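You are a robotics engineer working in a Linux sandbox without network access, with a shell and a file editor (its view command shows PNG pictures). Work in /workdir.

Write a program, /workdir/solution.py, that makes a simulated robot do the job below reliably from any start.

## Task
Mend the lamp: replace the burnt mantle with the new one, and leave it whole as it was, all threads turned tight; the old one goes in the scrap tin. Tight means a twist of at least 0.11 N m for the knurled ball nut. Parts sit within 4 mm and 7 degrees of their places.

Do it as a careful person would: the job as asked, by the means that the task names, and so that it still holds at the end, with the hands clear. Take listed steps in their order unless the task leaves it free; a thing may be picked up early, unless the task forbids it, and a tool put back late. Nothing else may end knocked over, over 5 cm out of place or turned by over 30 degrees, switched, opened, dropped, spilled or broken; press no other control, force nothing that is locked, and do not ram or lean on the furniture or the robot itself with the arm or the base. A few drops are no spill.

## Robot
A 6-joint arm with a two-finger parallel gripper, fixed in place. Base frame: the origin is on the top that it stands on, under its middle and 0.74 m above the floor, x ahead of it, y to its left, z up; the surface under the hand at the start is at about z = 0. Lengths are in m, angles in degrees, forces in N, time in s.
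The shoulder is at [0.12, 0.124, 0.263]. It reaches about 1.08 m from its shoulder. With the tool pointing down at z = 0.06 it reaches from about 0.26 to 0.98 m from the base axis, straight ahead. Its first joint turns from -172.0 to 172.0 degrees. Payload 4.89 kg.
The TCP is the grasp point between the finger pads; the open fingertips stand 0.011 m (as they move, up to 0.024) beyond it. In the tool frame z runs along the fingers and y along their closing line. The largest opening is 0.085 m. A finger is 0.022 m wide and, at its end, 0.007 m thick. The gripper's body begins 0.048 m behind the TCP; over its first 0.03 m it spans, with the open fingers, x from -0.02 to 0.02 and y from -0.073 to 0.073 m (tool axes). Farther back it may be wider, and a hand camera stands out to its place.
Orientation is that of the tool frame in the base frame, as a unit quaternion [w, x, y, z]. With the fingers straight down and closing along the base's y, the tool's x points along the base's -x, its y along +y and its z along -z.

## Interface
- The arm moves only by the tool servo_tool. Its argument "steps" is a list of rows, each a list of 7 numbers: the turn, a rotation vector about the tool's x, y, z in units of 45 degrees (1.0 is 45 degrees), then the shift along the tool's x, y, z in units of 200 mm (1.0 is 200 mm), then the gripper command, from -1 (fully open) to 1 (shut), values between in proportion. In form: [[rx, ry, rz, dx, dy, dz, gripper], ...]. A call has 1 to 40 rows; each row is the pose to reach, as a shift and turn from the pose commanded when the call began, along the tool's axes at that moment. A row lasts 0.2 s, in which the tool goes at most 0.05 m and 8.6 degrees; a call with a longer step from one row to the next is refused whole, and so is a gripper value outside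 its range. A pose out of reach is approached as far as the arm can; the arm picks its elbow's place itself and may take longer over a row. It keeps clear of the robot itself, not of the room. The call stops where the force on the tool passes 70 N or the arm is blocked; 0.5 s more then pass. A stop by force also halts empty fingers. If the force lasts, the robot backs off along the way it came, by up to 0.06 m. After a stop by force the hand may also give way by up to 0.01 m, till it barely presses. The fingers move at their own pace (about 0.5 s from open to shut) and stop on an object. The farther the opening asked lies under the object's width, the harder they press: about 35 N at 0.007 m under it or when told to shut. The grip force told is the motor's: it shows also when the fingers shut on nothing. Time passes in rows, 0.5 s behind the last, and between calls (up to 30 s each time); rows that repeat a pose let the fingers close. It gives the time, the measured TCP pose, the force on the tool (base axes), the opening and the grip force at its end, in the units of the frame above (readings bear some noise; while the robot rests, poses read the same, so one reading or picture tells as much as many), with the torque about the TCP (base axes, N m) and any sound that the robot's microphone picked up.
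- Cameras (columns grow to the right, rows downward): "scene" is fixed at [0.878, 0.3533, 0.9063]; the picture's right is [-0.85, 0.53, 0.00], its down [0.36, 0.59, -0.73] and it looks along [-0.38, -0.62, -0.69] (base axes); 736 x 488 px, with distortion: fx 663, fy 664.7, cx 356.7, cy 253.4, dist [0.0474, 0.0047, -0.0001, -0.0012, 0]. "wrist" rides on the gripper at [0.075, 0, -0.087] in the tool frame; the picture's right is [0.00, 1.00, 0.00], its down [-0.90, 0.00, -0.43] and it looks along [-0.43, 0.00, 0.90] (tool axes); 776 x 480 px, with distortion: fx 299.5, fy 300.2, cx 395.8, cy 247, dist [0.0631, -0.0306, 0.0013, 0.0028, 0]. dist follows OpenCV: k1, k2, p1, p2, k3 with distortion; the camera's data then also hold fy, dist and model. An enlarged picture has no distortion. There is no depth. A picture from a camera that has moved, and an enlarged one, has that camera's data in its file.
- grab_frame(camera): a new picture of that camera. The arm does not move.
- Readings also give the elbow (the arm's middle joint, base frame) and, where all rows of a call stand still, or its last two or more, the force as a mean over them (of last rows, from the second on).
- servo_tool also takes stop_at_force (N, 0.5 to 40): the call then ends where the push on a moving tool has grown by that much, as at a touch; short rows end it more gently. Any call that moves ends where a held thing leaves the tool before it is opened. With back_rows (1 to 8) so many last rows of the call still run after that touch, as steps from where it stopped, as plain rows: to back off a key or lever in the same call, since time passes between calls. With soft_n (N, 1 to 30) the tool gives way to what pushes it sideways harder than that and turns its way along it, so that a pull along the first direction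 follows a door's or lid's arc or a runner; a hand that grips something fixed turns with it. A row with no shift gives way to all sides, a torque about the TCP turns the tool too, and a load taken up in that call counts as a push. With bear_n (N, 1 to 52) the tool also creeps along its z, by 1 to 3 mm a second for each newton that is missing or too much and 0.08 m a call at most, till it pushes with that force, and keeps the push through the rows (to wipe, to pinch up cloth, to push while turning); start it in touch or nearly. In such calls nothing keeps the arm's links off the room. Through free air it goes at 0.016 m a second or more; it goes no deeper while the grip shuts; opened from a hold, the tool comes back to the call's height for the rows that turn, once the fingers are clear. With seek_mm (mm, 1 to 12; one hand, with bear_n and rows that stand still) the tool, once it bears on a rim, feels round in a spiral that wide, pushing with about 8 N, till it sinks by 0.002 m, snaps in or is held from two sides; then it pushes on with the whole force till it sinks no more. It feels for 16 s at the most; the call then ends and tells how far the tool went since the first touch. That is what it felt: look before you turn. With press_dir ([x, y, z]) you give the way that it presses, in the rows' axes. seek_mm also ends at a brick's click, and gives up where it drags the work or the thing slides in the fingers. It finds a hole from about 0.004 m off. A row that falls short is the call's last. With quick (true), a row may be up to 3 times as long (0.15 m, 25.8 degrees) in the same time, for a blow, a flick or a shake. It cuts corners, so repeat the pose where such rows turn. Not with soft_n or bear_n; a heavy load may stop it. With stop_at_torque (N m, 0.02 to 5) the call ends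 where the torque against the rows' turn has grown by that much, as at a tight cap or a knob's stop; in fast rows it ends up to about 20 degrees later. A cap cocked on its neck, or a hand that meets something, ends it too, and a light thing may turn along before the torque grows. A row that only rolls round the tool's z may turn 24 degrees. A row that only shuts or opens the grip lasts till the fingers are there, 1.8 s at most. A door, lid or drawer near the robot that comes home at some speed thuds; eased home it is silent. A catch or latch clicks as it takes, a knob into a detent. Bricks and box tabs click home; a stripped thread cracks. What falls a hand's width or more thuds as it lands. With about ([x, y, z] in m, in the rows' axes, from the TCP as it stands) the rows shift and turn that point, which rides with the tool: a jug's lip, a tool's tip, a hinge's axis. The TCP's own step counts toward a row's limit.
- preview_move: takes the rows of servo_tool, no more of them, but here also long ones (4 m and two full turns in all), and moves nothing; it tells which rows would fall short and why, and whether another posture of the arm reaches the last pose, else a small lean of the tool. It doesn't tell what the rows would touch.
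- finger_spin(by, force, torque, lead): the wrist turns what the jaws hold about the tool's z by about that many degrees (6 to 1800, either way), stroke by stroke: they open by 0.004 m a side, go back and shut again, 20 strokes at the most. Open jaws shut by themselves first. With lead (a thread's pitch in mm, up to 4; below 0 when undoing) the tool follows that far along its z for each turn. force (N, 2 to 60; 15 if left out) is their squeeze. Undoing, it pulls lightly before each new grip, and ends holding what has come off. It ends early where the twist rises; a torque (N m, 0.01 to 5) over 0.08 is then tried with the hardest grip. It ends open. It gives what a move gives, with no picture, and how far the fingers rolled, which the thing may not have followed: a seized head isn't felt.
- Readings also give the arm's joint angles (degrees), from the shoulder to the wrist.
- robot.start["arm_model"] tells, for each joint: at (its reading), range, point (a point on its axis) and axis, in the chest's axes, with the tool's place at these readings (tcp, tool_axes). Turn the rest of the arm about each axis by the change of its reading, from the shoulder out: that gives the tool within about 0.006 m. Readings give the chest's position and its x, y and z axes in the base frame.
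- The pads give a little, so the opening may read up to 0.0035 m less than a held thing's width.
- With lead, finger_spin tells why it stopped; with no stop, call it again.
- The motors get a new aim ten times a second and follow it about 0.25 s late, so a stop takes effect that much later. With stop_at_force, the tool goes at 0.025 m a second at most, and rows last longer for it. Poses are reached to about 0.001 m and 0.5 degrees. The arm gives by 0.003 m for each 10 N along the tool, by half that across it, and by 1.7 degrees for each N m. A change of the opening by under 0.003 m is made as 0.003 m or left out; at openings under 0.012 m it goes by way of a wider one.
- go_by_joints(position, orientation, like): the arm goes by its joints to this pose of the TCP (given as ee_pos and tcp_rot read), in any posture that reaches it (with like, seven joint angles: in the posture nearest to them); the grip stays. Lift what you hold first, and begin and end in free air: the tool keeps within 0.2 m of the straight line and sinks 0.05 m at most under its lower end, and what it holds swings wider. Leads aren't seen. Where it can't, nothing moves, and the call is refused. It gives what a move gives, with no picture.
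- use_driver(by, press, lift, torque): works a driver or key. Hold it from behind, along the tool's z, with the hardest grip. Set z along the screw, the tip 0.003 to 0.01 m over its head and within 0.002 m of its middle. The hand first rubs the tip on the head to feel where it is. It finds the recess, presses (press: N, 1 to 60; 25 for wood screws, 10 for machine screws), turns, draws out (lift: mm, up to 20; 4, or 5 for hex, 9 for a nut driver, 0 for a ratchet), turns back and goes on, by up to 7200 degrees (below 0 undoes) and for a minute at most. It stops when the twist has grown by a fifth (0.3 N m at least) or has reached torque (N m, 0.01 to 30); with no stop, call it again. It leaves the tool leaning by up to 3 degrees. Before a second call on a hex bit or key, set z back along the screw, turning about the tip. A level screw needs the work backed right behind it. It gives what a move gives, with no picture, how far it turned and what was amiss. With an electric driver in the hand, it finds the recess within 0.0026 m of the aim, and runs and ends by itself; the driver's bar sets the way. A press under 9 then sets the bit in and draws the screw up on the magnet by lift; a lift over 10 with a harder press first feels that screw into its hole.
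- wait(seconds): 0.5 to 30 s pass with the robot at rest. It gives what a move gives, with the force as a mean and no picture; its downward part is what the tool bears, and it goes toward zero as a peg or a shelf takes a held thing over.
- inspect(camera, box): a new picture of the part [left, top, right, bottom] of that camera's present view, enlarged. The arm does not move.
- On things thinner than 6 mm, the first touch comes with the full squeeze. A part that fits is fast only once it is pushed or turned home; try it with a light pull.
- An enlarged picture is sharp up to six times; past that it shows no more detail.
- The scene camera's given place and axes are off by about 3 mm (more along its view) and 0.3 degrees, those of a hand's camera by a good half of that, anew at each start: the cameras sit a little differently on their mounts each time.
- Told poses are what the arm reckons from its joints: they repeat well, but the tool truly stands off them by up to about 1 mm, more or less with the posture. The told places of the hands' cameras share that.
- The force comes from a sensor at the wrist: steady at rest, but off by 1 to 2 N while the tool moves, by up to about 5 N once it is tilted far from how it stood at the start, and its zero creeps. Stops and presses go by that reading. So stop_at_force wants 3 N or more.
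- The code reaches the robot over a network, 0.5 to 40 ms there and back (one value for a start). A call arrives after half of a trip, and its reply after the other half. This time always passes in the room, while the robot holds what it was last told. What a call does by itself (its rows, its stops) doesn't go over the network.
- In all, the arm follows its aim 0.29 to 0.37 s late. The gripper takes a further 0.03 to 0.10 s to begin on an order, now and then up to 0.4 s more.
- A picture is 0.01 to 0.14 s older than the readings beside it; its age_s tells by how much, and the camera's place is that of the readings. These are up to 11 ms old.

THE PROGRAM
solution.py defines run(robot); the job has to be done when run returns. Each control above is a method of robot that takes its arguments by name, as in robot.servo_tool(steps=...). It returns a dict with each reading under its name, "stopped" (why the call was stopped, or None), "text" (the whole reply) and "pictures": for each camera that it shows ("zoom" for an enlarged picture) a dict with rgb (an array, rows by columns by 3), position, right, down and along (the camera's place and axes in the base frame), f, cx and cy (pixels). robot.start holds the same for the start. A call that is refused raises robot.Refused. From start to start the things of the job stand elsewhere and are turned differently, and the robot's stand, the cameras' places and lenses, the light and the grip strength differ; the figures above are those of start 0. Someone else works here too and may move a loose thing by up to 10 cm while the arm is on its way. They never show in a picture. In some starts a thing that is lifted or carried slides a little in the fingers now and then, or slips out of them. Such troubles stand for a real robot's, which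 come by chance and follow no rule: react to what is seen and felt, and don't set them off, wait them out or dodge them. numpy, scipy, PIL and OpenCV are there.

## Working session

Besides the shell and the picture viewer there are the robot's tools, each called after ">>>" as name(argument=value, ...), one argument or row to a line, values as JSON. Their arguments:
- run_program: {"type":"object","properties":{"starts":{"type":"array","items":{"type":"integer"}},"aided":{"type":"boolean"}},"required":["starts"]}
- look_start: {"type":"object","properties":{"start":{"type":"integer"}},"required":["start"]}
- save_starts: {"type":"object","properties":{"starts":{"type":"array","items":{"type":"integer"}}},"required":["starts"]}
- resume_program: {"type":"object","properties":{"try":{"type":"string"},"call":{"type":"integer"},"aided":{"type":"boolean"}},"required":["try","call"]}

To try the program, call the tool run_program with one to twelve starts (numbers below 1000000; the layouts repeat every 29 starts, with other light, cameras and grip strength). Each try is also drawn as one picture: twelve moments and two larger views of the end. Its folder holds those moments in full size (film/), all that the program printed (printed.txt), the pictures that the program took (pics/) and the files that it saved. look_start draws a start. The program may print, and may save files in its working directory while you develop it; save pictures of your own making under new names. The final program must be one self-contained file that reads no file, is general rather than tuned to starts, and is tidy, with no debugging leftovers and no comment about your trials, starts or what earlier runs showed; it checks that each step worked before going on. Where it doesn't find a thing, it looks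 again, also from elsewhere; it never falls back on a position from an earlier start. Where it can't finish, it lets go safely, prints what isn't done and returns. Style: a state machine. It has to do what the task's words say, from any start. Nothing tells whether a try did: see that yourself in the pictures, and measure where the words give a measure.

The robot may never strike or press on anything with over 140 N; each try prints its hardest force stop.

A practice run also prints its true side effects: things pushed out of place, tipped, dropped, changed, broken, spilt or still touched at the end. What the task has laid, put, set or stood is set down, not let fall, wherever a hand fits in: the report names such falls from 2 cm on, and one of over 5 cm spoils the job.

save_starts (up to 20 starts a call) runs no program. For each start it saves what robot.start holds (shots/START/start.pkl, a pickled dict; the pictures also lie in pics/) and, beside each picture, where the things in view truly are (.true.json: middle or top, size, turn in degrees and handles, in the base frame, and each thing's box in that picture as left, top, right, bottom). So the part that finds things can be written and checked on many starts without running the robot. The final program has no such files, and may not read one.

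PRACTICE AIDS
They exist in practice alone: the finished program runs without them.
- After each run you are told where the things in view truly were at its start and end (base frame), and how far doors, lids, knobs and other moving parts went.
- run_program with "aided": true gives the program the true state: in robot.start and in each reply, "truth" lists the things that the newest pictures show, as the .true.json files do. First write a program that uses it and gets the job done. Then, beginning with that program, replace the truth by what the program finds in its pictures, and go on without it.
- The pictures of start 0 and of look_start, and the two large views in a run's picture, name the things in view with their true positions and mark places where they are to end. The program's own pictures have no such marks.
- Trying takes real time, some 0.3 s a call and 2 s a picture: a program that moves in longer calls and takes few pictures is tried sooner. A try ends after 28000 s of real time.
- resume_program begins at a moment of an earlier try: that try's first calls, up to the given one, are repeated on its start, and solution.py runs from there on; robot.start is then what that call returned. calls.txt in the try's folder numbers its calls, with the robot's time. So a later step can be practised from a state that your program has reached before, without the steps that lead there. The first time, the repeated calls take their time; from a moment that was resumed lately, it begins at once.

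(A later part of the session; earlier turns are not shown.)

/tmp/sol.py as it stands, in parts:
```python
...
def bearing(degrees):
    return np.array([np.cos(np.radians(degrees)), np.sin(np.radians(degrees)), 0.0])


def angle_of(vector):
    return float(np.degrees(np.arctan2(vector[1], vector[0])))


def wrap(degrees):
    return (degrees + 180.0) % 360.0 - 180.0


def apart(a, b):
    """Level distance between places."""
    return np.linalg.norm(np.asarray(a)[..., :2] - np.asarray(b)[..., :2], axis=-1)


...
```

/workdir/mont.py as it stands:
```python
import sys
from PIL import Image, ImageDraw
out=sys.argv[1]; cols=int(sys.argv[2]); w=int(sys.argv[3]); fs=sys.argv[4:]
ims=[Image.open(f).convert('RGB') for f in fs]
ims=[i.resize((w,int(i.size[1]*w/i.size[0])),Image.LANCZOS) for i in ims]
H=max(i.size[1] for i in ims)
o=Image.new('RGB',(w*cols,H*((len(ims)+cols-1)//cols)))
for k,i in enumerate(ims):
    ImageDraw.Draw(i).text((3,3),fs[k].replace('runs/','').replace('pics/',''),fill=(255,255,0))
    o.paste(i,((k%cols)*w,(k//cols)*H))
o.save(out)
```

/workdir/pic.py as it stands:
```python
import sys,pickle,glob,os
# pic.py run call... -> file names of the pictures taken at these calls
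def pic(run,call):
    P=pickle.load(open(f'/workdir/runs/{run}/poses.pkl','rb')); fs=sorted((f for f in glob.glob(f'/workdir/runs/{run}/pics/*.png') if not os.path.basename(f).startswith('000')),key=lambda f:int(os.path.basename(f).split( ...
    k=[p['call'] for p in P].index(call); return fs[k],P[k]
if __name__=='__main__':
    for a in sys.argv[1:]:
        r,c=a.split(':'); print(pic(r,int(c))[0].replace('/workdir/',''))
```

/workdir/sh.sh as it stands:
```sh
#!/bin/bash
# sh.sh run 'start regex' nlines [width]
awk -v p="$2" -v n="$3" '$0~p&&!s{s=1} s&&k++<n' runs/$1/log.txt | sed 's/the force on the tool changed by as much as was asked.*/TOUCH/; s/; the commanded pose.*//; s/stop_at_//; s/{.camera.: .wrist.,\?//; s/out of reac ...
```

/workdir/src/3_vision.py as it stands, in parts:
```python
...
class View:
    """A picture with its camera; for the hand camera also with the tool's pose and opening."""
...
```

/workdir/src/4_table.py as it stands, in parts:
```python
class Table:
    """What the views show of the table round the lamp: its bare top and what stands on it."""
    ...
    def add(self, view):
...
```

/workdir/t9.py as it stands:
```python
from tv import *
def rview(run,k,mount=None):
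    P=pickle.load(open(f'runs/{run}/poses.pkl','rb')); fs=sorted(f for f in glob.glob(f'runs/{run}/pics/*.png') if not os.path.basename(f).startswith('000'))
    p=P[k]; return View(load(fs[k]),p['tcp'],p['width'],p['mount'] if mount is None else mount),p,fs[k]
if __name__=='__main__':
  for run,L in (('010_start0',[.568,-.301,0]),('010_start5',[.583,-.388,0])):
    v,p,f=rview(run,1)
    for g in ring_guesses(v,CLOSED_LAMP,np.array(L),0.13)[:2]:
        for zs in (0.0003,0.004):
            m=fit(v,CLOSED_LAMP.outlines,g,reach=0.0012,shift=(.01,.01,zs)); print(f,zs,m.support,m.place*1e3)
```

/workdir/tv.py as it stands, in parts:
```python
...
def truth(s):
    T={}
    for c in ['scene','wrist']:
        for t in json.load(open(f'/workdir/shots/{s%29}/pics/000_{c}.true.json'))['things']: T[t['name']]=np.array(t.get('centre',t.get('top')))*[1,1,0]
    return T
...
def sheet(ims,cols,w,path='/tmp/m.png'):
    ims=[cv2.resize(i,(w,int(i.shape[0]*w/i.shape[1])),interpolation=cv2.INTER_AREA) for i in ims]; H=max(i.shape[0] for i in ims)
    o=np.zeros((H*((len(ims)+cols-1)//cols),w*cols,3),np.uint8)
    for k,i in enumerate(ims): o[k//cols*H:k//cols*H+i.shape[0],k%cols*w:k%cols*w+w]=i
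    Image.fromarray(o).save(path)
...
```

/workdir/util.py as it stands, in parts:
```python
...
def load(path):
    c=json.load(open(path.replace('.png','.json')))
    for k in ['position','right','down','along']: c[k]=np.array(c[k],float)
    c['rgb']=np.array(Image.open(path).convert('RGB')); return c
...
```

```bash
cd /workdir && for s in 0 1 4 5 12 14 21 22; do echo "--- $s"; cat runs/012_start$s/printed.txt | cut -c1-150 | uniq -c | head -40; done
```

```text
--- 0
      1 The ball nut is set aside.
      1 The rain cover is set aside.
      1 The hood is set aside.
      1 The globe is set aside.
      1 The burnt mantle is put in the scrap tin.
      1 SEAT, new mantle: the bare peg is not to be seen
      1 The new mantle is fitted to the lamp.
      1 The globe is fitted to the lamp.
      1 The hood is fitted to the lamp.
      1 The rain cover is fitted to the lamp.
      1 The ball nut is fitted to the lamp.
      1 The lamp is mended and the burnt mantle is in the scrap tin.
--- 1
      1 The ball nut is set aside.
      1 The rain cover is set aside.
      1 The hood is set aside.
      1 The globe is set aside.
      1 The burnt mantle is put in the scrap tin.
      1 SEAT, new mantle: the bare peg is not to be seen
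      1 The new mantle is fitted to the lamp.
      1 The globe is fitted to the lamp.
      1 PICK, hood: the jaws did not close on the hood
     13 LOCATE, hood: the arm has no room to get at it
      1 Not done: the hood is not fitted to the lamp.
      1 Not done: the rain cover is not fitted to the lamp.
      1 Not done: the ball nut is not fitted to the lamp.
--- 4
      1 The ball nut is set aside.
      1 The rain cover is set aside.
      1 The hood is set aside.
      2 PARK, globe: the arm fell short of its aim
      1 The globe is set aside.
      1 The burnt mantle is put in the scrap tin.
      1 The new mantle is fitted to the lamp.
      1 SEAT, globe: it does not go down to its seat
      1 The globe is fitted to the lamp.
      3 SEAT, hood: the lamp is nowhere to be seen
      1 SEAT, hood: it left the fingers
      2 SEAT, hood: the lamp is nowhere to be seen
      1 Not done: the hood is not fitted to the lamp.
      1 Not done: the rain cover is not fitted to the lamp.
      1 Not done: the ball nut is not fitted to the lamp.
--- 5
      1 The ball nut is set aside.
      1 The rain cover is set aside.
      1 The hood is set aside.
      1 The globe is set aside.
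      1 The burnt mantle is put in the scrap tin.
      1 The new mantle is fitted to the lamp.
      1 The globe is fitted to the lamp.
      1 PICK, hood: the jaws did not close on the hood
      1 SEAT, hood: the lamp is nowhere to be seen
      1 SEAT, hood: it left the fingers
      9 LOCATE, hood: the arm has no room to get at it
      1 Not done: the hood is not fitted to the lamp.
      1 Not done: the rain cover is not fitted to the lamp.
      1 Not done: the ball nut is not fitted to the lamp.
--- 12
      1 The ball nut is set aside.
      1 The rain cover is set aside.
      1 The hood is set aside.
      1 The globe is set aside.
      1 The burnt mantle is put in the scrap tin.
      1 The new mantle is fitted to the lamp.
      1 The globe is fitted to the lamp.
      1 SEAT, hood: the lamp is nowhere to be seen
      5 SEAT, hood: something is in the hand's way
      1 Not done: the hood is not fitted to the lamp.
      1 Not done: the rain cover is not fitted to the lamp.
      1 Not done: the ball nut is not fitted to the lamp.
--- 14
      1 The ball nut is set aside.
      1 The rain cover is set aside.
      1 The hood is set aside.
      1 The globe is set aside.
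      1 The burnt mantle is put in the scrap tin.
      1 The new mantle is fitted to the lamp.
      1 SEAT, globe: the arm was stopped: stopped in row 8: the arm was blocked; the commanded pose is now the measured one
      2 SEAT, globe: the arm was stopped: stopped in row 10: the arm was blocked; the commanded pose is now the measured one
      1 The globe is fitted to the lamp.
      1 The hood is fitted to the lamp.
      1 The rain cover is fitted to the lamp.
      1 The ball nut is fitted to the lamp.
      1 The lamp is mended and the burnt mantle is in the scrap tin.
--- 21
      1 The ball nut is set aside.
      1 The rain cover is set aside.
      1 The hood is set aside.
      1 The globe is set aside.
      1 LOCATE, burnt mantle: it is nowhere to be seen
      1 The burnt mantle is put in the scrap tin.
      3 SEAT, new mantle: the bare peg is not to be seen
      1 The new mantle is fitted to the lamp.
      1 SEAT, globe: the arm fell short of its aim
      1 PICK, globe: something is in the hand's way
      1 The globe is fitted to the lamp.
      2 SEAT, hood: something is in the hand's way
      1 The hood is fitted to the lamp.
      1 The rain cover is fitted to the lamp.
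      1 The ball nut is fitted to the lamp.
      1 The lamp is mended and the burnt mantle is in the scrap tin.
--- 22
      1 The ball nut is set aside.
      1 The rain cover is set aside.
      1 The hood is set aside.
      1 The globe is set aside.
      1 The burnt mantle is put in the scrap tin.
      1 The new mantle is fitted to the lamp.
      1 The globe is fitted to the lamp.
     15 LOCATE, hood: the arm has no room to get at it
      1 Not done: the hood is not fitted to the lamp.
      1 Not done: the rain cover is not fitted to the lamp.
      1 Not done: the ball nut is not fitted to the lamp.
```

```bash
cd /workdir && ./sh.sh 012_start12 '== seat hood' 60 230
```

```text
== seat hood call 226 t 471.8 wall 773
 stance hood 63 wanted 63 room 0.070
   #228 t 474.0 n 7  [653.3, -92.2, 326.2] j6 -84.6 F [0.8, 0.0, -1.1] Tz 0.01 w 0.0524 42.4
   #229 t 475.1 n 2  [653.8, -92.7, 326.1] j6 -85.1 F [0.7, 0.0, -1.1] Tz 0.02 w 0.0524 42.4
  #230 inspect  'box': [46, 0, 745, 432]} wall 783
 hold hood True off nominal [1.0, 0.4, -1.1] lean [-0.4, -0.0] centre [653.9, -91.8, 301.0] ('T', [0.654, -0.093, 0.301], -149.0, 0, [0.284, 0.318])
  match lamp [(0.33, 0.0), (0.22, 0.0), (0.33, 0.0), (0.39, 0.0)]
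  match lamp [(0.59, 1.0), (0.54, 1.0), (0.57, 1.0), (0.5, 1.0)]
 lamp False [606.0, -185.3, 0.0] ('T', [0.606, -0.188, 0.118], -149.0, 0, [0.0, 0.236])
   #231 t 477.1 n 5  [639.8, -72.9, 460.5] j6 -93.4 F [0.2, -0.2, -1.4] Tz -0.01 w 0.0524 42.3
   #232 t 478.2 n 2  [640.2, -73.4, 459.9] j6 -93.4 F [0.3, 0.0, -1.5] Tz 0.0 w 0.0524 42.2
  #233 grab_frame } wall 790
 hold hood True off nominal [0.9, 0.3, -1.2] lean [-0.4, -0.0] centre [640.1, -72.6, 434.7] ('T', [0.641, -0.073, 0.435], -139.0, 0, [0.418, 0.452])
  match lamp [(0.47, 0.0), (0.39, 0.0), (0.43, 0.0), (0.43, 0.0)]
  match lamp [(0.6, 1.0), (0.82, 1.0), (0.7, 1.0), (0.73, 1.0)]
 lamp True [607.2, -185.7, 0.0] ('T', [0.606, -0.188, 0.118], -149.0, 0, [0.0, 0.236])
 stance hood 63 wanted 63 room 0.070
   #235 t 480.5 n 5  [654.2, -93.4, 326.8] j6 -84.8 F [0.7, 0.1, -1.0] Tz 0.01 w 0.0524 42.3
   #236 t 481.7 n 2  [655.3, -92.9, 326.3] j6 -84.5 F [0.0, 0.1, -0.7] Tz 0.01 w 0.0524 42.9
  #237 inspect  'box': [47, 0, 745, 432]} wall 799
 hold hood True off nominal [0.9, 0.5, -1.1] lean [-0.3, -0.2] centre [655.3, -92.0, 301.2] ('T', [0.656, -0.093, 0.302], -149.0, 0, [0.285, 0.318])
  match lamp [(0.35, 0.0), (0.4, 0.0), (0.33, 0.0), (0.33, 0.0)]
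  match lamp [(0.55, 1.0), (0.54, 1.0), (0.56, 1.0), (0.47, 1.0)]
 lamp False [607.2, -185.7, 0.0] ('T', [0.606, -0.188, 0.118], -149.0, 0, [0.0, 0.236])
   #238 t 485.1 n 12  [623.0, -199.6, 393.2] j6 -10.5 F [0.7, 0.1, -1.2] Tz 0.01 w 0.0524 42.0
   #239 t 488.2 n 12  [573.6, -298.4, 459.6] j6 63.7 F [0.3, 0.2, -1.6] Tz 0.0 w 0.0524 42.2
   #240 t 489.3 n 2  [573.1, -297.8, 460.4] j6 63.7 F [0.5, 0.3, -1.4] Tz 0.01 w 0.0524 42.2
  #241 grab_frame } wall 817
 hold hood True off nominal [0.7, 0.2, -1.2] lean [-0.3, 0.2] centre [573.1, -298.5, 435.2] ('T', [0.572, -0.3, 0.435], 41.0, 0, [0.418, 0.452])
  match lamp [(0.44, 0.0), (0.41, 0.0), (0.4, 0.0), (0.36, 0.0)]
  match lamp [(0.91, 1.0), (0.79, 1.0), (0.66, 1.0), (0.6, 1.0)]
 lamp True [604.2, -185.0, 0.0] ('T', [0.606, -0.188, 0.118], -149.0, 0, [0.0, 0.236])
 stance hood 63 wanted 63 room 0.070
   #243 t 493.0 n 12  [622.4, -198.4, 394.1] j6 -10.4 F [0.3, -0.5, -0.9] Tz 0.0 w 0.0524 42.0
   #244 t 496.1 n 12  [650.7, -92.9, 325.8] j6 -84.9 F [0.3, -0.6, -1.0] Tz 0.02 w 0.0524 42.1
   #245 t 497.2 n 2  [651.3, -92.3, 326.2] j6 -84.7 F [0.4, -0.5, -1.2] Tz 0.01 w 0.0524 41.8
  #246 inspect  'box': [47, 0, 745, 432]} wall 834
 hold hood True off nominal [0.7, 0.4, -1.2] lean [-0.0, -0.0] centre [651.3, -91.5, 301.0] ('T', [0.652, -0.093, 0.301], -149.0, 0, [0.285, 0.318])
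  match lamp [(0.34, 0.0), (0.34, 0.0), (0.29, 0.0), (0.33, 0.0)]
  match lamp [(0.57, 1.0), (0.52, 1.0), (0.55, 1.0), (0.51, 1.0)]
 lamp False [604.2, -185.0, 0.0] ('T', [0.606, -0.188, 0.118], -149.0, 0, [0.0, 0.236])
   #247 t 500.2 n 10  [721.5, -198.8, 459.8] j6 -21.1 F [0.5, -0.2, -1.5] Tz 0.0 w 0.0524 42.2
   #248 t 501.4 n 2  [720.7, -199.4, 460.6] j6 -21.1 F [0.6, 0.1, -1.4] Tz -0.01 w 0.0524 42.2
  #249 grab_frame } wall 844
 hold hood True off nominal [0.7, 0.4, -1.2] lean [-0.0, -0.1] centre [721.4, -199.1, 435.4] ('T', [0.722, -0.201, 0.436], 141.0, 0, [0.419, 0.452])
  match lamp [(0.39, 0.0), (0.5, 0.0), (0.47, 0.0), (0.46, 0.0)]
  match lamp [(0.88, 1.0), (0.72, 1.0), (0.64, 1.0), (0.77, 1.0)]
 lamp True [605.0, -186.5, 0.0] ('T', [0.606, -0.188, 0.118], -149.0, 0, [0.0, 0.236])
 stance hood 63 wanted 63 room 0.070
   #251 t 504.7 n 10  [653.2, -93.7, 325.7] j6 -84.9 F [0.5, -0.4, -1.1] Tz 0.03 w 0.0524 42.6
   #252 t 505.8 n 2  [653.6, -93.7, 326.8] j6 -84.7 F [0.5, -0.1, -0.8] Tz 0.02 w 0.0524 42.7
  #253 inspect  'box': [47, 0, 745, 432]} wall 856
 hold hood True off nominal [0.7, 0.4, -1.2] lean [0.1, 0.0] centre [653.6, -92.9, 301.6] ('T', [0.654, -0.094, 0.302], -149.0, 0, [0.285, 0.319])
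  match lamp [(0.29, 0.0), (0.37, 0.0), (0.33, 0.0), (0.41, 0.0)]
  match lamp [(0.58, 1.0), (0.55, 1.0), (0.45, 1.0), (0.51, 1.0)]
 lamp False [605.0, -186.5, 0.0] ('T', [0.606, -0.188, 0.118], -149.0, 0, [0.0, 0.236])
   #254 t 508.8 n 10  [531.7, -94.4, 459.9] j6 -155.6 F [0.6, -0.2, -1.2] Tz 0.0 w 0.0524 42.1
   #255 t 509.9 n 2  [533.8, -93.7, 460.1] j6 -154.8 F [0.3, 0.1, -1.5] Tz 0.01 w 0.0524 42.2
  #256 grab_frame } wall 868
 hold hood True off nominal [0.9, 0.3, -1.3] lean [-0.3, 0.1] centre [533.1, -93.3, 434.8] ('T', [0.533, -0.094, 0.435], -85.0, 0, [0.419, 0.452])
```

```bash
cd /workdir && python mont.py /tmp/m.png 2 776 $(python pic.py 012_start12:230 012_start12:233 012_start12:241 012_start12:249); grep -n -B12 "hand's way" runs/012_start12/log.txt | cut -c1-220 | head -50
```

```text
445- lamp True [607.2, -184.5, 0.0] ('T', [0.606, -0.188, 0.118], -149.0, 0, [0.0, 0.236])
446- stance hood 63 wanted 63 room 0.070
447-   #290 t 574.8 n 5  [654.7, -91.7, 325.9] j6 -85.0 F [0.6, 0.1, -0.9] Tz 0.02 w 0.0517 42.6
448-   #291 t 575.9 n 2  [654.7, -91.6, 325.6] j6 -84.5 F [0.6, 0.1, -0.8] Tz 0.03 w 0.0517 42.0
449-  #292 inspect {'camera': 'wrist', 'box': [47, 0, 745, 432]} wall 982
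450- hold hood True off nominal [-0.4, 0.3, -0.4] lean [-0.1, 0.0] centre [654.2, -91.8, 301.2] ('T', [0.655, -0.093, 0.302], -152.0, 0, [0.285, 0.318])
451-  match lamp [(0.33, 0.0), (0.3, 0.0), (0.36, 0.0), (0.39, 0.0)]
452-  match lamp [(0.62, 1.0), (0.5, 1.0), (0.59, 1.0), (0.53, 1.0)]
453- lamp True [609.3, -176.4, 0.0] ('T', [0.606, -0.188, 0.118], -149.0, 0, [0.0, 0.236])
454- stance hood 63 wanted 63 room 0.070
455-   #294 t 577.9 n 4  [609.7, -176.3, 325.6] j6 -94.6 F [0.7, 0.3, -1.2] Tz 0.01 w 0.0517 42.9
456-   #295 t 581.3 n 6 {'stop_at_force': 6} [610.0, -177.5, 267.4] j6 -94.0 F [-0.2, -1.1, -0.1] Tz 0.02 w 0.0517 41.7 stopped in row 6: the force on the tool changed by as much as was asked; the commanded pose now lies
457:!!  Setback("something is in the hand's way")
--
488-== seat hood call 317 t 631.9 wall 1067
489- stance hood 93 wanted 63 room 0.070
490-   #319 t 633.8 n 5  [604.0, -73.2, 326.4] j6 -114.5 F [0.0, 0.2, -1.3] Tz 0.01 w 0.0517 42.5
491-   #320 t 634.9 n 2  [604.2, -71.6, 326.2] j6 -114.6 F [0.2, -0.2, -1.0] Tz 0.01 w 0.0517 43.3
492-  #321 inspect {'camera': 'wrist', 'box': [46, 0, 745, 432]} wall 1075
493- hold hood True off nominal [-0.1, 0.4, -0.9] lean [-0.3, -0.1] centre [603.9, -71.8, 301.3] ('T', [0.604, -0.072, 0.302], -123.0, 0, [0.285, 0.319])
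494-  match lamp [(0.36, 0.0), (0.29, 0.0), (0.36, 0.0), (0.26, 0.0)]
495-  match lamp [(0.52, 1.0), (0.92, 1.0), (0.43, 1.0), (0.64, 1.0)]
496- lamp True [606.8, -186.5, 0.0] ('T', [0.606, -0.188, 0.118], -149.0, 0, [0.0, 0.236])
497- stance hood 93 wanted 63 room 0.070
498-   #323 t 636.8 n 4  [606.9, -186.3, 326.6] j6 -125.5 F [0.3, 0.2, -1.1] Tz 0.0 w 0.0517 42.9
499-   #324 t 640.4 n 6 {'stop_at_force': 6} [607.1, -186.4, 261.8] j6 -125.5 F [0.5, -0.2, -0.9] Tz 0.02 w 0.0517 42.9 stopped in row 6: the force on the tool changed by as much as was asked; the commanded pose now lies
500:!!  Setback("something is in the hand's way")
--
591- lamp True [606.3, -184.8, 0.0] ('T', [0.606, -0.188, 0.118], -149.0, 0, [0.0, 0.236])
592- stance hood 34 wanted 64 room 0.070
593-   #376 t 731.3 n 13  [693.3, -128.2, 326.3] j6 -56.9 F [-0.1, -0.1, -1.0] Tz 0.01 w 0.0512 42.8
594-   #377 t 732.4 n 2  [692.9, -127.5, 324.8] j6 -56.7 F [0.3, -0.1, -0.8] Tz 0.01 w 0.0512 42.3
595-  #378 inspect {'camera': 'wrist', 'box': [48, 0, 746, 432]} wall 1254
596- hold hood True off nominal [-0.3, 0.4, 0.1] lean [0.4, -0.1] centre [692.5, -127.3, 300.9] ('T', [0.693, -0.128, 0.301], 177.0, 0, [0.284, 0.318])
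597-  match lamp [(0.44, 0.0), (0.42, 0.0), (0.4, 0.0), (0.44, 0.0)]
598-  match lamp [(0.53, 1.0), (0.58, 1.0), (0.48, 1.0), (0.61, 1.0)]
599- lamp True [610.6, -177.5, 0.0] ('T', [0.606, -0.188, 0.118], -149.0, 0, [0.0, 0.236])
600- stance hood 34 wanted 64 room 0.070
601-   #380 t 734.3 n 4  [610.5, -177.8, 324.9] j6 -64.8 F [1.1, 0.0, -0.7] Tz 0.01 w 0.0512 42.2
602-   #381 t 737.6 n 6 {'stop_at_force': 6} [610.3, -178.9, 267.0] j6 -64.6 F [0.4, 0.0, -1.1] Tz 0.01 w 0.0512 42.8 stopped in row 6: the force on the tool changed by as much as was asked; the commanded pose now lies o
603:!!  Setback("something is in the hand's way")
--
634-== seat hood call 403 t 788.5 wall 1320
635- stance hood 4 wanted 64 room 0.070
636-   #405 t 790.9 n 8  [714.6, -171.1, 325.5] j6 -29.7 F [0.0, 0.3, -1.0] Tz 0.01 w 0.0512 42.4
637-   #406 t 792.0 n 2  [715.2, -170.4, 326.2] j6 -29.3 F [0.2, 0.2, -1.2] Tz 0.0 w 0.0512 42.6
638-  #407 inspect {'camera': 'wrist', 'box': [46, 0, 744, 432]} wall 1327
639- hold hood True off nominal [-0.0, 0.5, -0.8] lean [-0.2, -0.1] centre [715.1, -169.9, 301.4] ('T', [0.716, -0.171, 0.302], 147.0, 0, [0.285, 0.319])
640-  match lamp [(0.46, 0.0), (0.34, 0.0), (0.49, 0.0), (0.49, 0.0)]
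641-  match lamp [(0.54, 1.0), (0.93, 1.0), (0.55, 1.0), (0.5, 1.0)]
```

View /tmp/m.png

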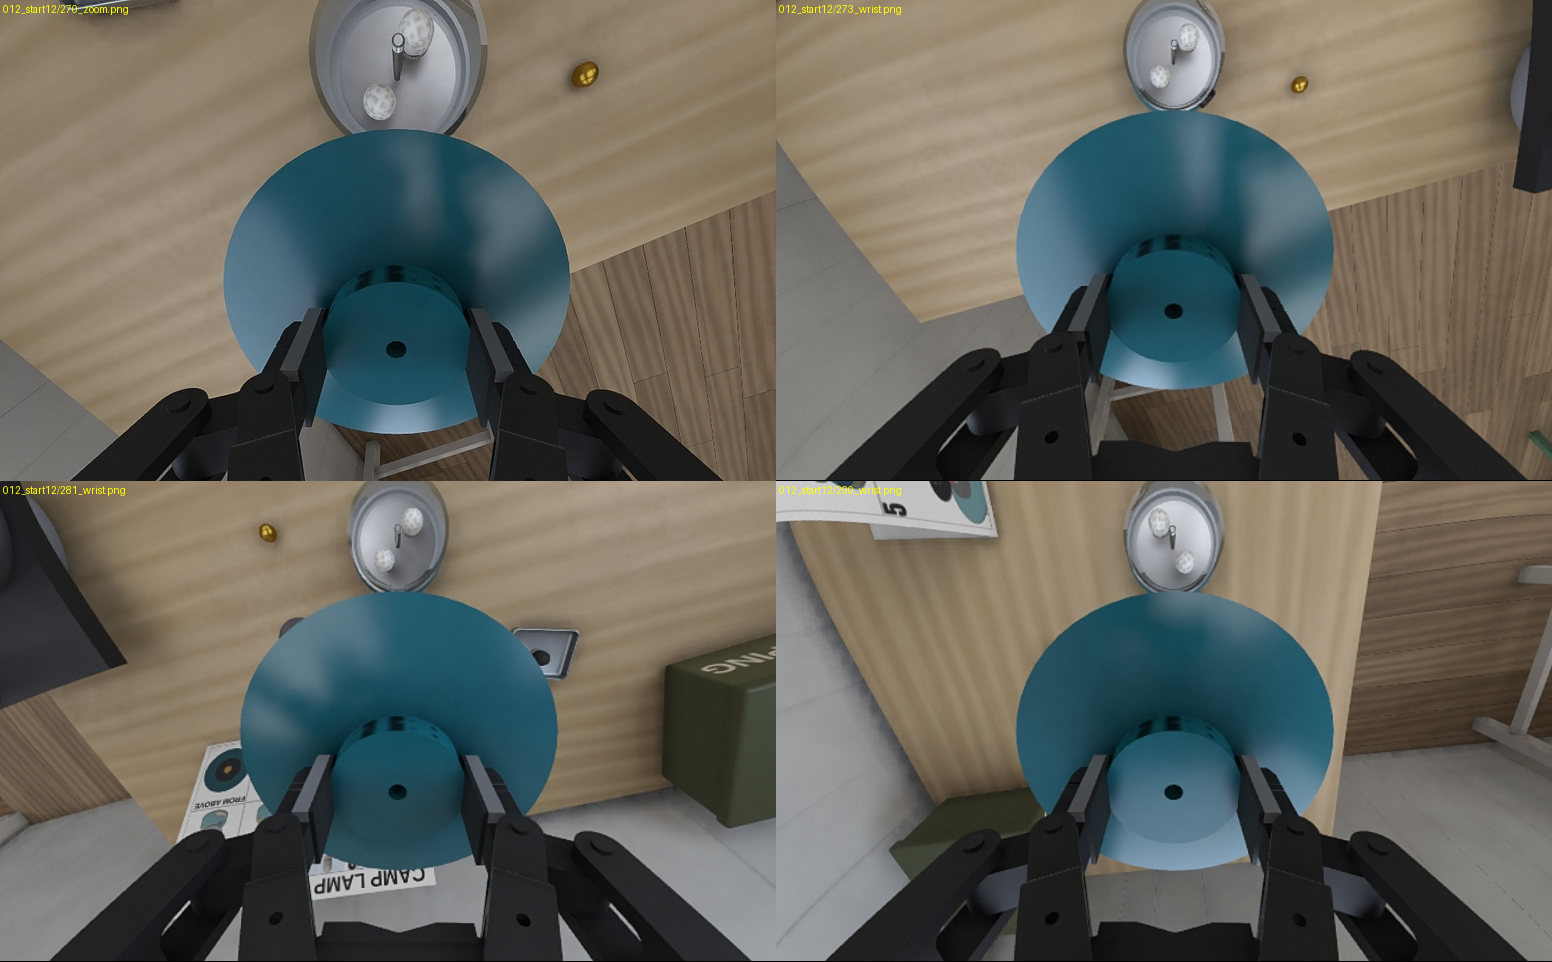

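```bash
cd /workdir && ./sh.sh 012_start4 '== pick globe' 32 250; echo ......; grep -n -B14 "arm was blocked" runs/012_start14/log.txt | sed 's/the force on the tool changed by as much as was asked.*/TOUCH/' | cut -c1-210 | head -22; echo .....; grep -n -B8 "fell short" runs/012_start21/log.txt | cut -c1-250 | head -12
```

```text
== pick globe call 106 t 231.7 wall 380
  #107 preview would fall short: row 1, 2 (row 1: joint 3 at its end (1 is at the shoulder); short by 0.028 m and 260.0 degrees; anothe
  #108 preview would fall short: row 1, 2 (row 1: joint 3 at its end (1 is at the shoulder); short by 0.021 m and 237.0 degrees; anothe
 stance globe 218 wanted 158 room 0.070
   #110 t 233.6 n 2  [692.8, -399.8, 309.9] j6 159.2 F [-0.2, -1.0, 0.0] Tz 0.0 w 0.0199 0.1
   #111 t 236.3 n 10  [743.7, -452.0, 310.4] j6 89.5 F [0.3, 0.2, -1.2] Tz -0.05 w 0.0199 0.1
   #112 t 241.9 n 9 {'force': 6} [744.3, -451.4, 190.2] j6 89.0 F [0.4, 0.5, 0.1] Tz -0.04 w 0.0199 0.0
   #113 t 243.0 n 2  [744.4, -451.5, 190.4] j6 89.0 F [0.6, 0.6, -0.1] Tz -0.04 w 0.0199 0.1
   #114 t 244.3 n 2  [744.4, -451.5, 190.4] j6 89.0 F [0.7, 0.4, -0.1] Tz -0.05 w 0.0059 19.5
   #115 t 246.4 n 7 {'force': 8} [744.8, -451.8, 208.3] j6 88.9 F [0.1, 0.4, -3.2] Tz -0.06 w 0.0059 19.6
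   #116 t 248.5 n 7  [744.7, -452.1, 376.5] j6 89.0 F [0.6, 0.7, -2.2] Tz -0.05 w 0.0055 19.8
== park globe call 116 t 248.5 wall 400
 parking globe [557.6, -590.1, 0.0] 8 room 0.064
   #117 t 250.2 n 20  [708.5, -473.7, 376.9] j6 53.2 F [0.5, 0.6, -1.0] Tz 0.03 w 0.0055 19.6 OOR: row 4 (row 4: joint 3 at its end (1 is at the shoulder); short by 0.004 m and 3.0 degrees)
!!  Setback('the arm fell short of its aim')
== recover globe call 117 t 250.2 wall 403
== park globe call 117 t 250.2 wall 403
 parking globe [557.6, -330.1, 0.0] 7 room 0.070
   #118 t 251.4 n 17  [703.3, -465.3, 375.7] j6 49.8 F [0.2, 0.8, -1.5] Tz 0.01 w 0.0055 19.3 OOR: row 1 (row 1: joint 3 at its end (1 is at the shoulder); short by 0.006 m and 4.0 degrees)
!!  Setback('the arm fell short of its aim')
== recover globe call 118 t 251.4 wall 404
== park globe call 118 t 251.4 wall 404
 parking globe [477.6, 9.9, 0.0] -110 room 0.070
   #119 t 255.2 n 14  [520.8, -11.7, 376.3] j6 69.4 F [0.2, 0.5, -1.3] Tz 0.04 w 0.0055 19.8
   #120 t 266.7 n 19 {'force': 6} [521.9, -11.3, 111.0] j6 69.6 F [0.2, 1.3, -0.5] Tz -0.01 w 0.0055 19.6
   #121 t 267.8 n 2  [521.9, -11.1, 111.7] j6 69.5 F [0.5, 1.1, -0.7] Tz 0.02 w 0.0055 20.0
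   #122 t 270.8 n 15 {'force': 3} [522.7, -11.0, 92.5] j6 69.2 F [0.6, 0.7, 1.3] Tz 0.02 w 0.0055 19.6 stopped in row 12: TOUCH
   #123 t 272.1 n 2  [522.7, -11.0, 92.4] j6 69.2 F [0.5, 0.4, 1.0] Tz 0.05 w 0.0199 0.0
   #124 t 273.6 n 4  [521.8, -10.6, 162.6] j6 69.2 F [0.0, 0.9, -0.6] Tz -0.03 w 0.0199 0.0
   #125 t 275.5 n 6  [522.6, -10.6, 309.8] j6 69.5 F [1.3, 1.0, -0.6] Tz 0.08 w 0.0199 0.0
   #126 t 277.4 n 6  [486.1, 34.7, 460.1] j6 95.9 F [0.4, -0.4, -0.1] Tz 0.0 w 0.0199 0.0
   #127 t 278.6 n 2  [486.5, 34.5, 459.9] j6 95.9 F [0.6, 0.1, 0.1] Tz 0.0 w 0.0199 0.1
......
264-  #181 inspect {'camera': 'wrist', 'box': [244, 64, 544, 249]} wall 584
265-  match globe [(0.98, 1.0), (0.35, 1.0), (0.32, 1.0), (0.34, 1.0)]
266- on table globe [725.5, -24.8, 0.0] ('T', [0.726, -0.024, 0.045], -13.0, 0, [0.0, 0.09])
267-== pick globe call 181 t 352.8 wall 584
268- stance globe 108 wanted 108 room 0.070
269-   #183 t 354.3 n 2  [721.9, -12.5, 310.2] j6 -120.4 F [0.4, 0.3, 0.3] Tz -0.01 w 0.0197 0.1
270-   #184 t 356.1 n 6  [677.6, -35.4, 310.3] j6 -115.9 F [0.8, 0.9, 0.2] Tz -0.1 w 0.0197 0.1
271-   #185 t 365.6 n 16 {'stop_at_force': 6} [677.3, -35.9, 91.5] j6 -115.2 F [0.8, 1.3, 0.5] Tz -0.09 w 0.0197 0.1
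272-   #186 t 366.6 n 2  [677.4, -34.7, 91.6] j6 -115.8 F [0.7, 1.2, 0.2] Tz -0.08 w 0.0197 0.1
273-   #187 t 367.9 n 2  [677.4, -34.7, 91.7] j6 -115.8 F [1.1, 1.4, 1.0] Tz -0.1 w 0.0061 28.4
274-   #188 t 369.5 n 5 {'stop_at_force': 8} [676.8, -35.0, 101.8] j6 -115.8 F [0.9, 1.2, -1.8] Tz -0.12 w 0.0061 29.2
275-   #189 t 372.3 n 11  [676.2, -36.0, 376.6] j6 -115.9 F [0.8, 1.0, -1.1] Tz -0.11 w 0.0061 29.0
276-== seat globe call 189 t 372.3 wall 605
277- stance globe 48 wanted 48 room 0.070
278:   #191 t 374.4 n 9  [727.6, -0.7, 378.3] j6 -59.6 F [-0.3, -0.1, -1.0] Tz 0.01 w 0.0061 28.2 the wrist leant on something, up to 165 N stopped in row 8: the arm was blocked; the commanded pose is now the m
279:!!  Setback('the arm was stopped: stopped in row 8: the arm was blocked; the commanded pose is now the measured one')
--
297-   #204 t 402.6 n 2  [719.4, -13.8, 310.4] j6 -136.5 F [0.3, 0.0, 0.9] Tz -0.01 w 0.0201 0.1
298-  #205 inspect {'camera': 'wrist', 'box': [245, 63, 545, 249]} wall 649
299-  match globe [(0.98, 1.0), (0.35, 1.0), (0.39, 1.0), (0.38, 1.0)]
300- on table globe [725.6, -25.1, 0.0] ('T', [0.726, -0.024, 0.045], 4.0, 0, [0.0, 0.09])
301-== pick globe call 205 t 402.6 wall 649
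.....
438-   #287 t 605.5 n 16 {'stop_at_force': 6} [-132.6, 650.0, 92.5] j6 9.0 F [0.9, 0.6, -0.1] Tz -0.04 w 0.0196 0.0
439-   #288 t 606.6 n 2  [-131.7, 651.7, 91.5] j6 9.0 F [0.9, 0.2, -0.2] Tz -0.04 w 0.0196 0.0
440-   #289 t 607.9 n 2  [-131.8, 651.7, 91.5] j6 8.8 F [0.3, 0.0, -0.1] Tz -0.04 w 0.006 19.9
441-   #290 t 609.5 n 5 {'stop_at_force': 8} [-131.5, 651.2, 101.7] j6 9.1 F [1.3, 0.1, -1.7] Tz -0.11 w 0.006 19.9
442-   #291 t 612.4 n 11  [-131.8, 650.4, 375.8] j6 8.9 F [1.7, -0.4, -1.7] Tz -0.15 w 0.0056 19.4
443-== seat globe call 291 t 612.4 wall 977
444- stance globe 127 wanted 82 room 0.070
445-   #293 t 613.5 n 9  [-74.3, 671.7, 375.6] j6 -1.0 F [1.5, -0.6, -1.3] Tz -0.1 w 0.0056 19.6 out of reach, approached as far as the arm can: row 2 (row 2: joint 3 at its end (1 is at the shoulder); short by 0.009 m and 1.0 degrees)
446:!!  Setback('the arm fell short of its aim')
```

```bash
cd /workdir && grep -n "leant\|hardest" runs/012_start*/log.txt runs/012_start*/printed.txt | cut -c1-260; ls runs/012_start14 runs/012_start14/film; python mont.py /tmp/m.png 2 776 runs/012_start14/pics/000_scene.png runs/012_start14/pics/000_wrist.png $(python pic.py 012_start14:181) runs/012_start14/film/$(ls runs/012_start14/film | sed -n 6p); cat runs/012_start14/pics/000_scene.json | head -c 600
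```

```text
runs/012_start14/log.txt:278:   #191 t 374.4 n 9  [727.6, -0.7, 378.3] j6 -59.6 F [-0.3, -0.1, -1.0] Tz 0.01 w 0.0061 28.2 the wrist leant on something, up to 165 N stopped in row 8: the arm was blocked; the commanded pose is now the measured one
runs/012_start14/log.txt:311:   #214 t 424.1 n 11  [721.6, -12.3, 381.2] j6 -61.6 F [0.5, 0.2, -0.4] Tz -0.02 w 0.0061 28.3 the wrist leant on something, up to 109 N stopped in row 10: the arm was blocked; the commanded pose is now the measured one
runs/012_start14/log.txt:344:   #237 t 473.6 n 11  [722.5, -12.9, 379.0] j6 -62.9 F [0.6, 0.7, -0.9] Tz -0.03 w 0.0061 29.2 the wrist leant on something, up to 111 N stopped in row 10: the arm was blocked; the commanded pose is now the measured one
runs/012_start14:
calls.txt
film
film.png
log.txt
pics
poses.pkl
printed.txt
solution.py

runs/012_start14/film:
00_0s.png
01_37s.png
02_72s.png
03_98s.png
04_143s.png
05_185s.png
06_267s.png
07_330s.png
08_464s.png
09_571s.png
10_744s.png
11_798s.png
{"position": [-0.4222, -0.4078, 1.0326], "right": [-0.0564, -0.9984, 0.0], "down": [-0.6589, 0.0372, -0.7513], "along": [0.7501, -0.0424, -0.6599], "f": 663.0, "cx": 356.7, "cy": 253.4, "fy": 664.7, "dist": [0.0474, 0.0047, -0.0001, -0.0012, 0], "model": "radial", "age_s": 0.088}
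```

View /tmp/m.png

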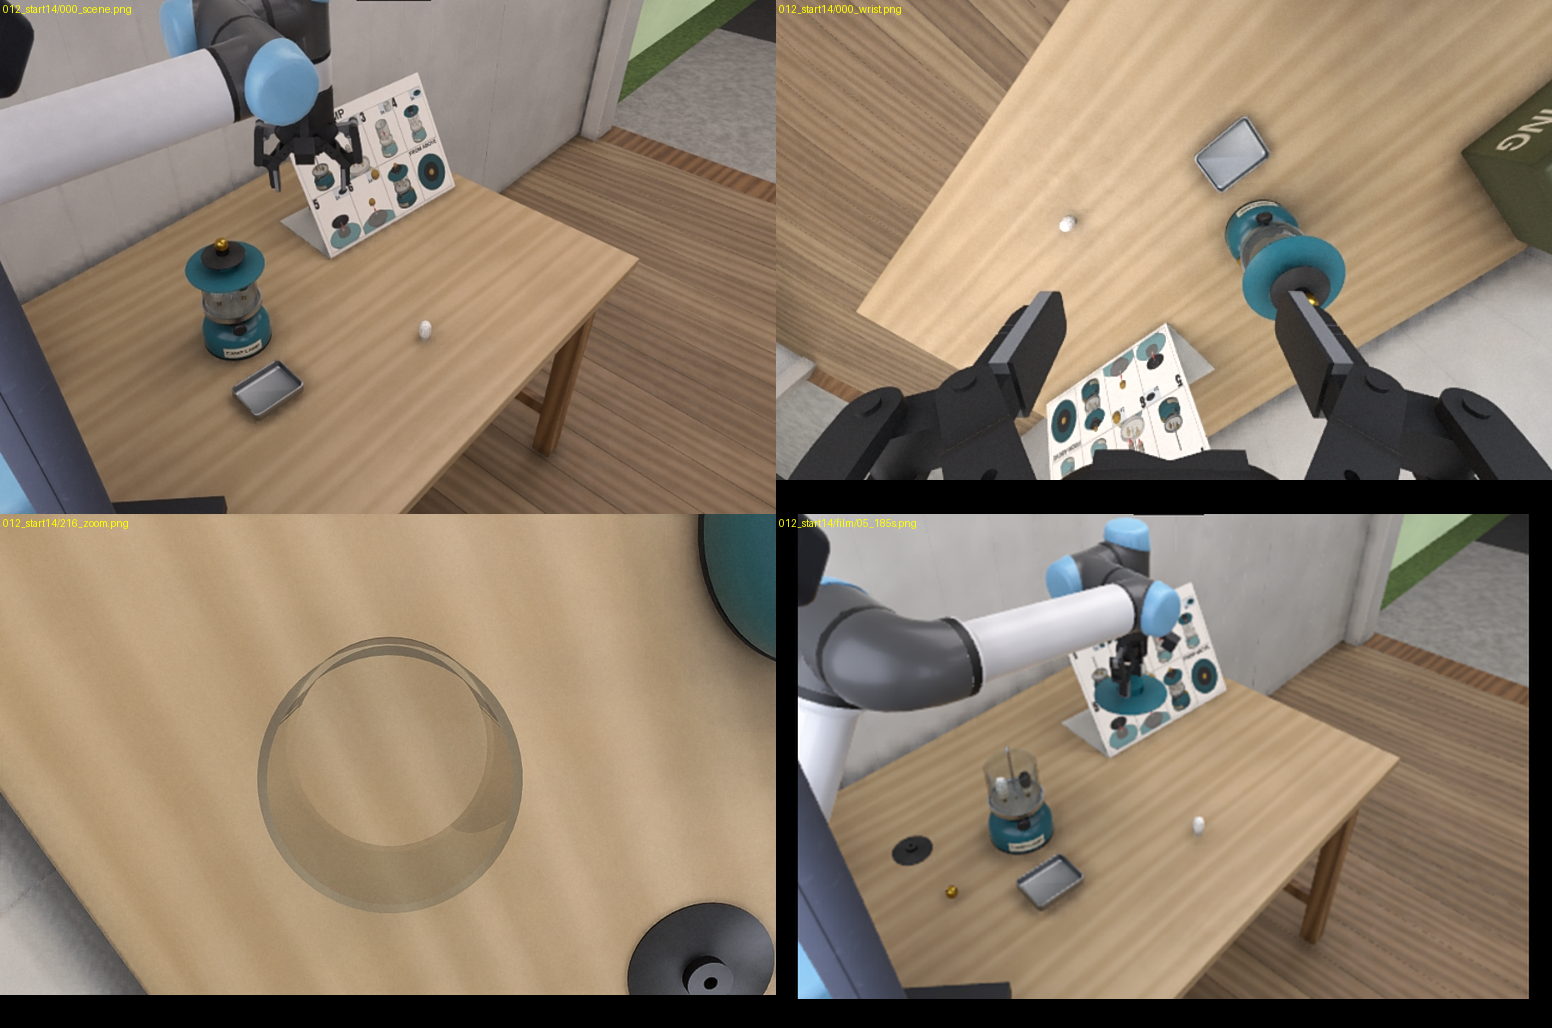

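```bash
cd /workdir && python mont.py /tmp/m.png 6 320 $(for s in $(seq 0 28); do echo shots/$s/pics/000_scene.png; done); cat lay.py; python -c "
import json
for c in ['scene']:
    for t in json.load(open(f'/workdir/shots/14/pics/000_{c}.true.json'))['things']: print({k:v for k,v in t.items() if k not in ('box',)})
" | cut -c1-250
```

```text
import json,pickle,glob,numpy as np
for i in sorted(int(p.split('/')[1]) for p in glob.glob('shots/*')):
    d=pickle.load(open(f'shots/{i}/start.pkl','rb'))
    T={}
    for c in ['scene','wrist']:
        for t in json.load(open(f'shots/{i}/pics/000_{c}.true.json'))['things']: T[t['name']]=t
    g=lambda n:(T[n].get('centre',T[n].get('top'))[:2]+[T[n]['yaw']] if n in T else None)
    print(i,d['ee_pos'],'lamp',g('camp lamp base'),'new',g('new mantle'),'tin',g('mantle scrap'),'leaf',g('camp lamp leaflet'),'burnt',g('burnt mantle'),[(n,T[n].get('centre'),T[n]['size']) for n in T if n not in ['camp lamp base','new mantle','mantle scrap','camp lamp leaflet','burnt mantle','white mantle','glass globe','lamp hood','rain cover','knurled ball nut']], set(tuple(T[n]['size']) for n in ['camp lamp base','lamp hood'] if n in T))
{'name': 'camp lamp base', 'centre': [0.567, -0.184, 0.118], 'size': [0.132, 0.132, 0.236], 'yaw': -73.0, 'tilt': 0, 'foot_top_z': [0.0, 0.236]}
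{'name': 'white mantle', 'centre': [0.56, -0.161, 0.139], 'size': [0.023, 0.023, 0.045], 'yaw': -73.0, 'tilt': 0, 'foot_top_z': [0.116, 0.161]}
{'name': 'new mantle', 'centre': [0.543, -0.559, 0.023], 'size': [0.023, 0.023, 0.045], 'yaw': 3.0, 'tilt': 0, 'foot_top_z': [0.0, 0.045]}
{'name': 'glass globe', 'centre': [0.567, -0.184, 0.143], 'size': [0.102, 0.102, 0.09], 'yaw': -73.0, 'tilt': 0, 'foot_top_z': [0.098, 0.188]}
{'name': 'lamp hood', 'centre': [0.567, -0.184, 0.198], 'size': [0.144, 0.144, 0.033], 'yaw': -73.0, 'tilt': 0, 'foot_top_z': [0.181, 0.214]}
{'name': 'rain cover', 'centre': [0.567, -0.184, 0.222], 'size': [0.08, 0.076, 0.016], 'yaw': -73.0, 'tilt': 0, 'foot_top_z': [0.214, 0.231]}
{'name': 'knurled ball nut', 'centre': [0.567, -0.184, 0.242], 'size': [0.023, 0.023, 0.021], 'yaw': -73.0, 'tilt': 0, 'foot_top_z': [0.231, 0.252]}
{'name': 'burnt mantle', 'centre': [0.574, -0.207, 0.139], 'size': [0.023, 0.023, 0.045], 'yaw': -73.0, 'tilt': 0, 'foot_top_z': [0.116, 0.161]}
{'name': 'mantle scrap', 'top': [0.418, -0.254, 0.004], 'size': [0.104, 0.079], 'yaw': -51.0}
```

View /tmp/m.png

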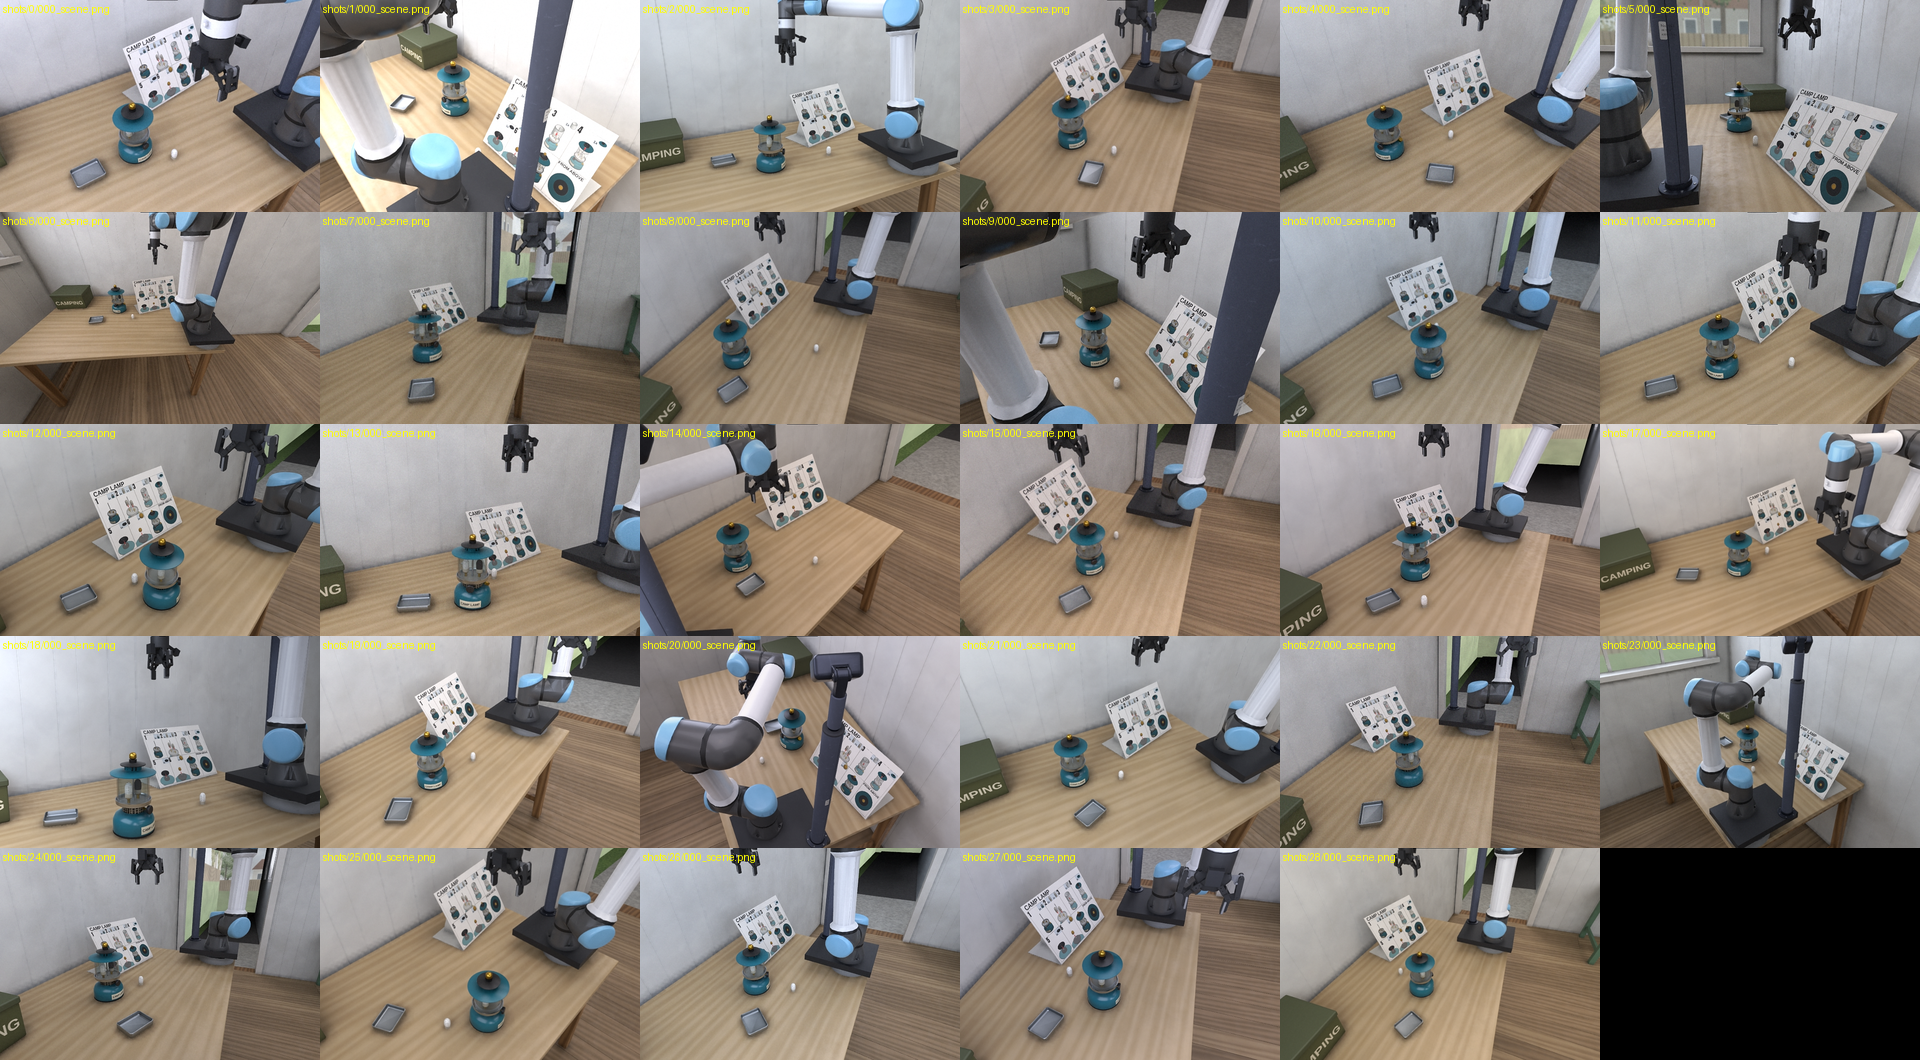

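```bash
cd /workdir && cat > t11.py <<'EOF'
from t10 import *
def wall_of(tb,lamp):
    cells=tb.cells[tb.seen]-lamp; wood=tb.wood[tb.seen]
    normals=np.array([bearing(a) for a in np.arange(0,360,1.5)])
    best=(-1,)
    for n in normals:
        d=cells@n; o=np.argsort(-d); s=np.cumsum(np.where(wood[o],-10,1)); k=np.argmax(s)
        if s[k]>best[0]: best=(s[k],n,d[o][k])
    return best
if __name__=='__main__':
  ims=[]
  for s in range(29):
    d=pickle.load(open(f'shots/{s}/start.pkl','rb')); T=truth(s); L=T['camp lamp base']
    tb=Table(L)
    for v in (View(d['pictures']['scene']),View(d['pictures']['wrist'],d['ee_pos'],d['width'])): tb.add(v)
    t0=time.time(); sc,n,dist=wall_of(tb,L)
    print(s,'score',sc,'normal %.0f'%angle_of(n),'lamp az %.0f r %.2f'%(angle_of(L),np.linalg.norm(L)),'gap lamp %.3f base %.3f'%(dist,dist+L@n),'new %.2f tin %.2f'%(dist-(T['new mantle']-L)@n,dist-(T['mantle scrap']-L)@n),'burnt dir %.0f'%wrap(angle_of(T['burnt mantle']-L)-angle_of(n)) if 'burnt mantle' in T else '')
    im=np.zeros(tb.top.shape+(3,),np.uint8); im[tb.seen]=90; im[tb.wood]=(120,70,30); im[tb.top]=(220,190,140)
    im[np.abs((tb.cells-L)@n-dist)<0.006]=(255,0,0); im[apart(tb.cells,L)<0.03]=(0,255,255); im[apart(tb.cells,[0,0])<0.06]=(0,0,255)
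    ims.append(cv2.resize(im,None,fx=2,fy=2,interpolation=cv2.INTER_NEAREST)[::-1,::-1].copy())
  sheet(ims,8,230)
EOF
python t11.py
```

```text
0 score 1253 normal -90 lamp az -28 r 0.64 gap lamp 0.480 base 0.781 new 0.59 tin 0.49 
1 score 3038 normal -90 lamp az -36 r 0.63 gap lamp 0.350 base 0.721 new 0.47 tin 0.53 burnt dir -90
2 score 1030 normal -90 lamp az -24 r 0.66 gap lamp 0.510 base 0.778 new 0.52 tin 0.37 burnt dir -33
3 score 2140 normal -90 lamp az -32 r 0.64 gap lamp 0.390 base 0.726 new 0.60 tin 0.55 burnt dir -135
4 score 2200 normal -88 lamp az -30 r 0.83 gap lamp 0.367 base 0.797 new 0.49 tin 0.62 burnt dir -148Traceback (most recent call last):
  File "/workdir/t11.py", line 17, in <module>
    print(s,'score',sc,'normal %.0f'%angle_of(n),'lamp az %.0f r %.2f'%(angle_of(L),np.linalg.norm(L)),'gap lamp %.3f base %.3f'%(dist,dist+L@n),'new %.2f tin %.2f'%(dist-(T['new mantle']-L)@n,dist-(T['mantle scrap']-L)@n),'burnt dir %.0f'%wrap(angle_of(T['burnt mantle']-L)-angle_of(n)) if 'burnt mantle' in T else '')
                                                                                                                                                                                                       ~^^^^^^^^^^^^^^^^
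KeyError: 'mantle scrap'
```

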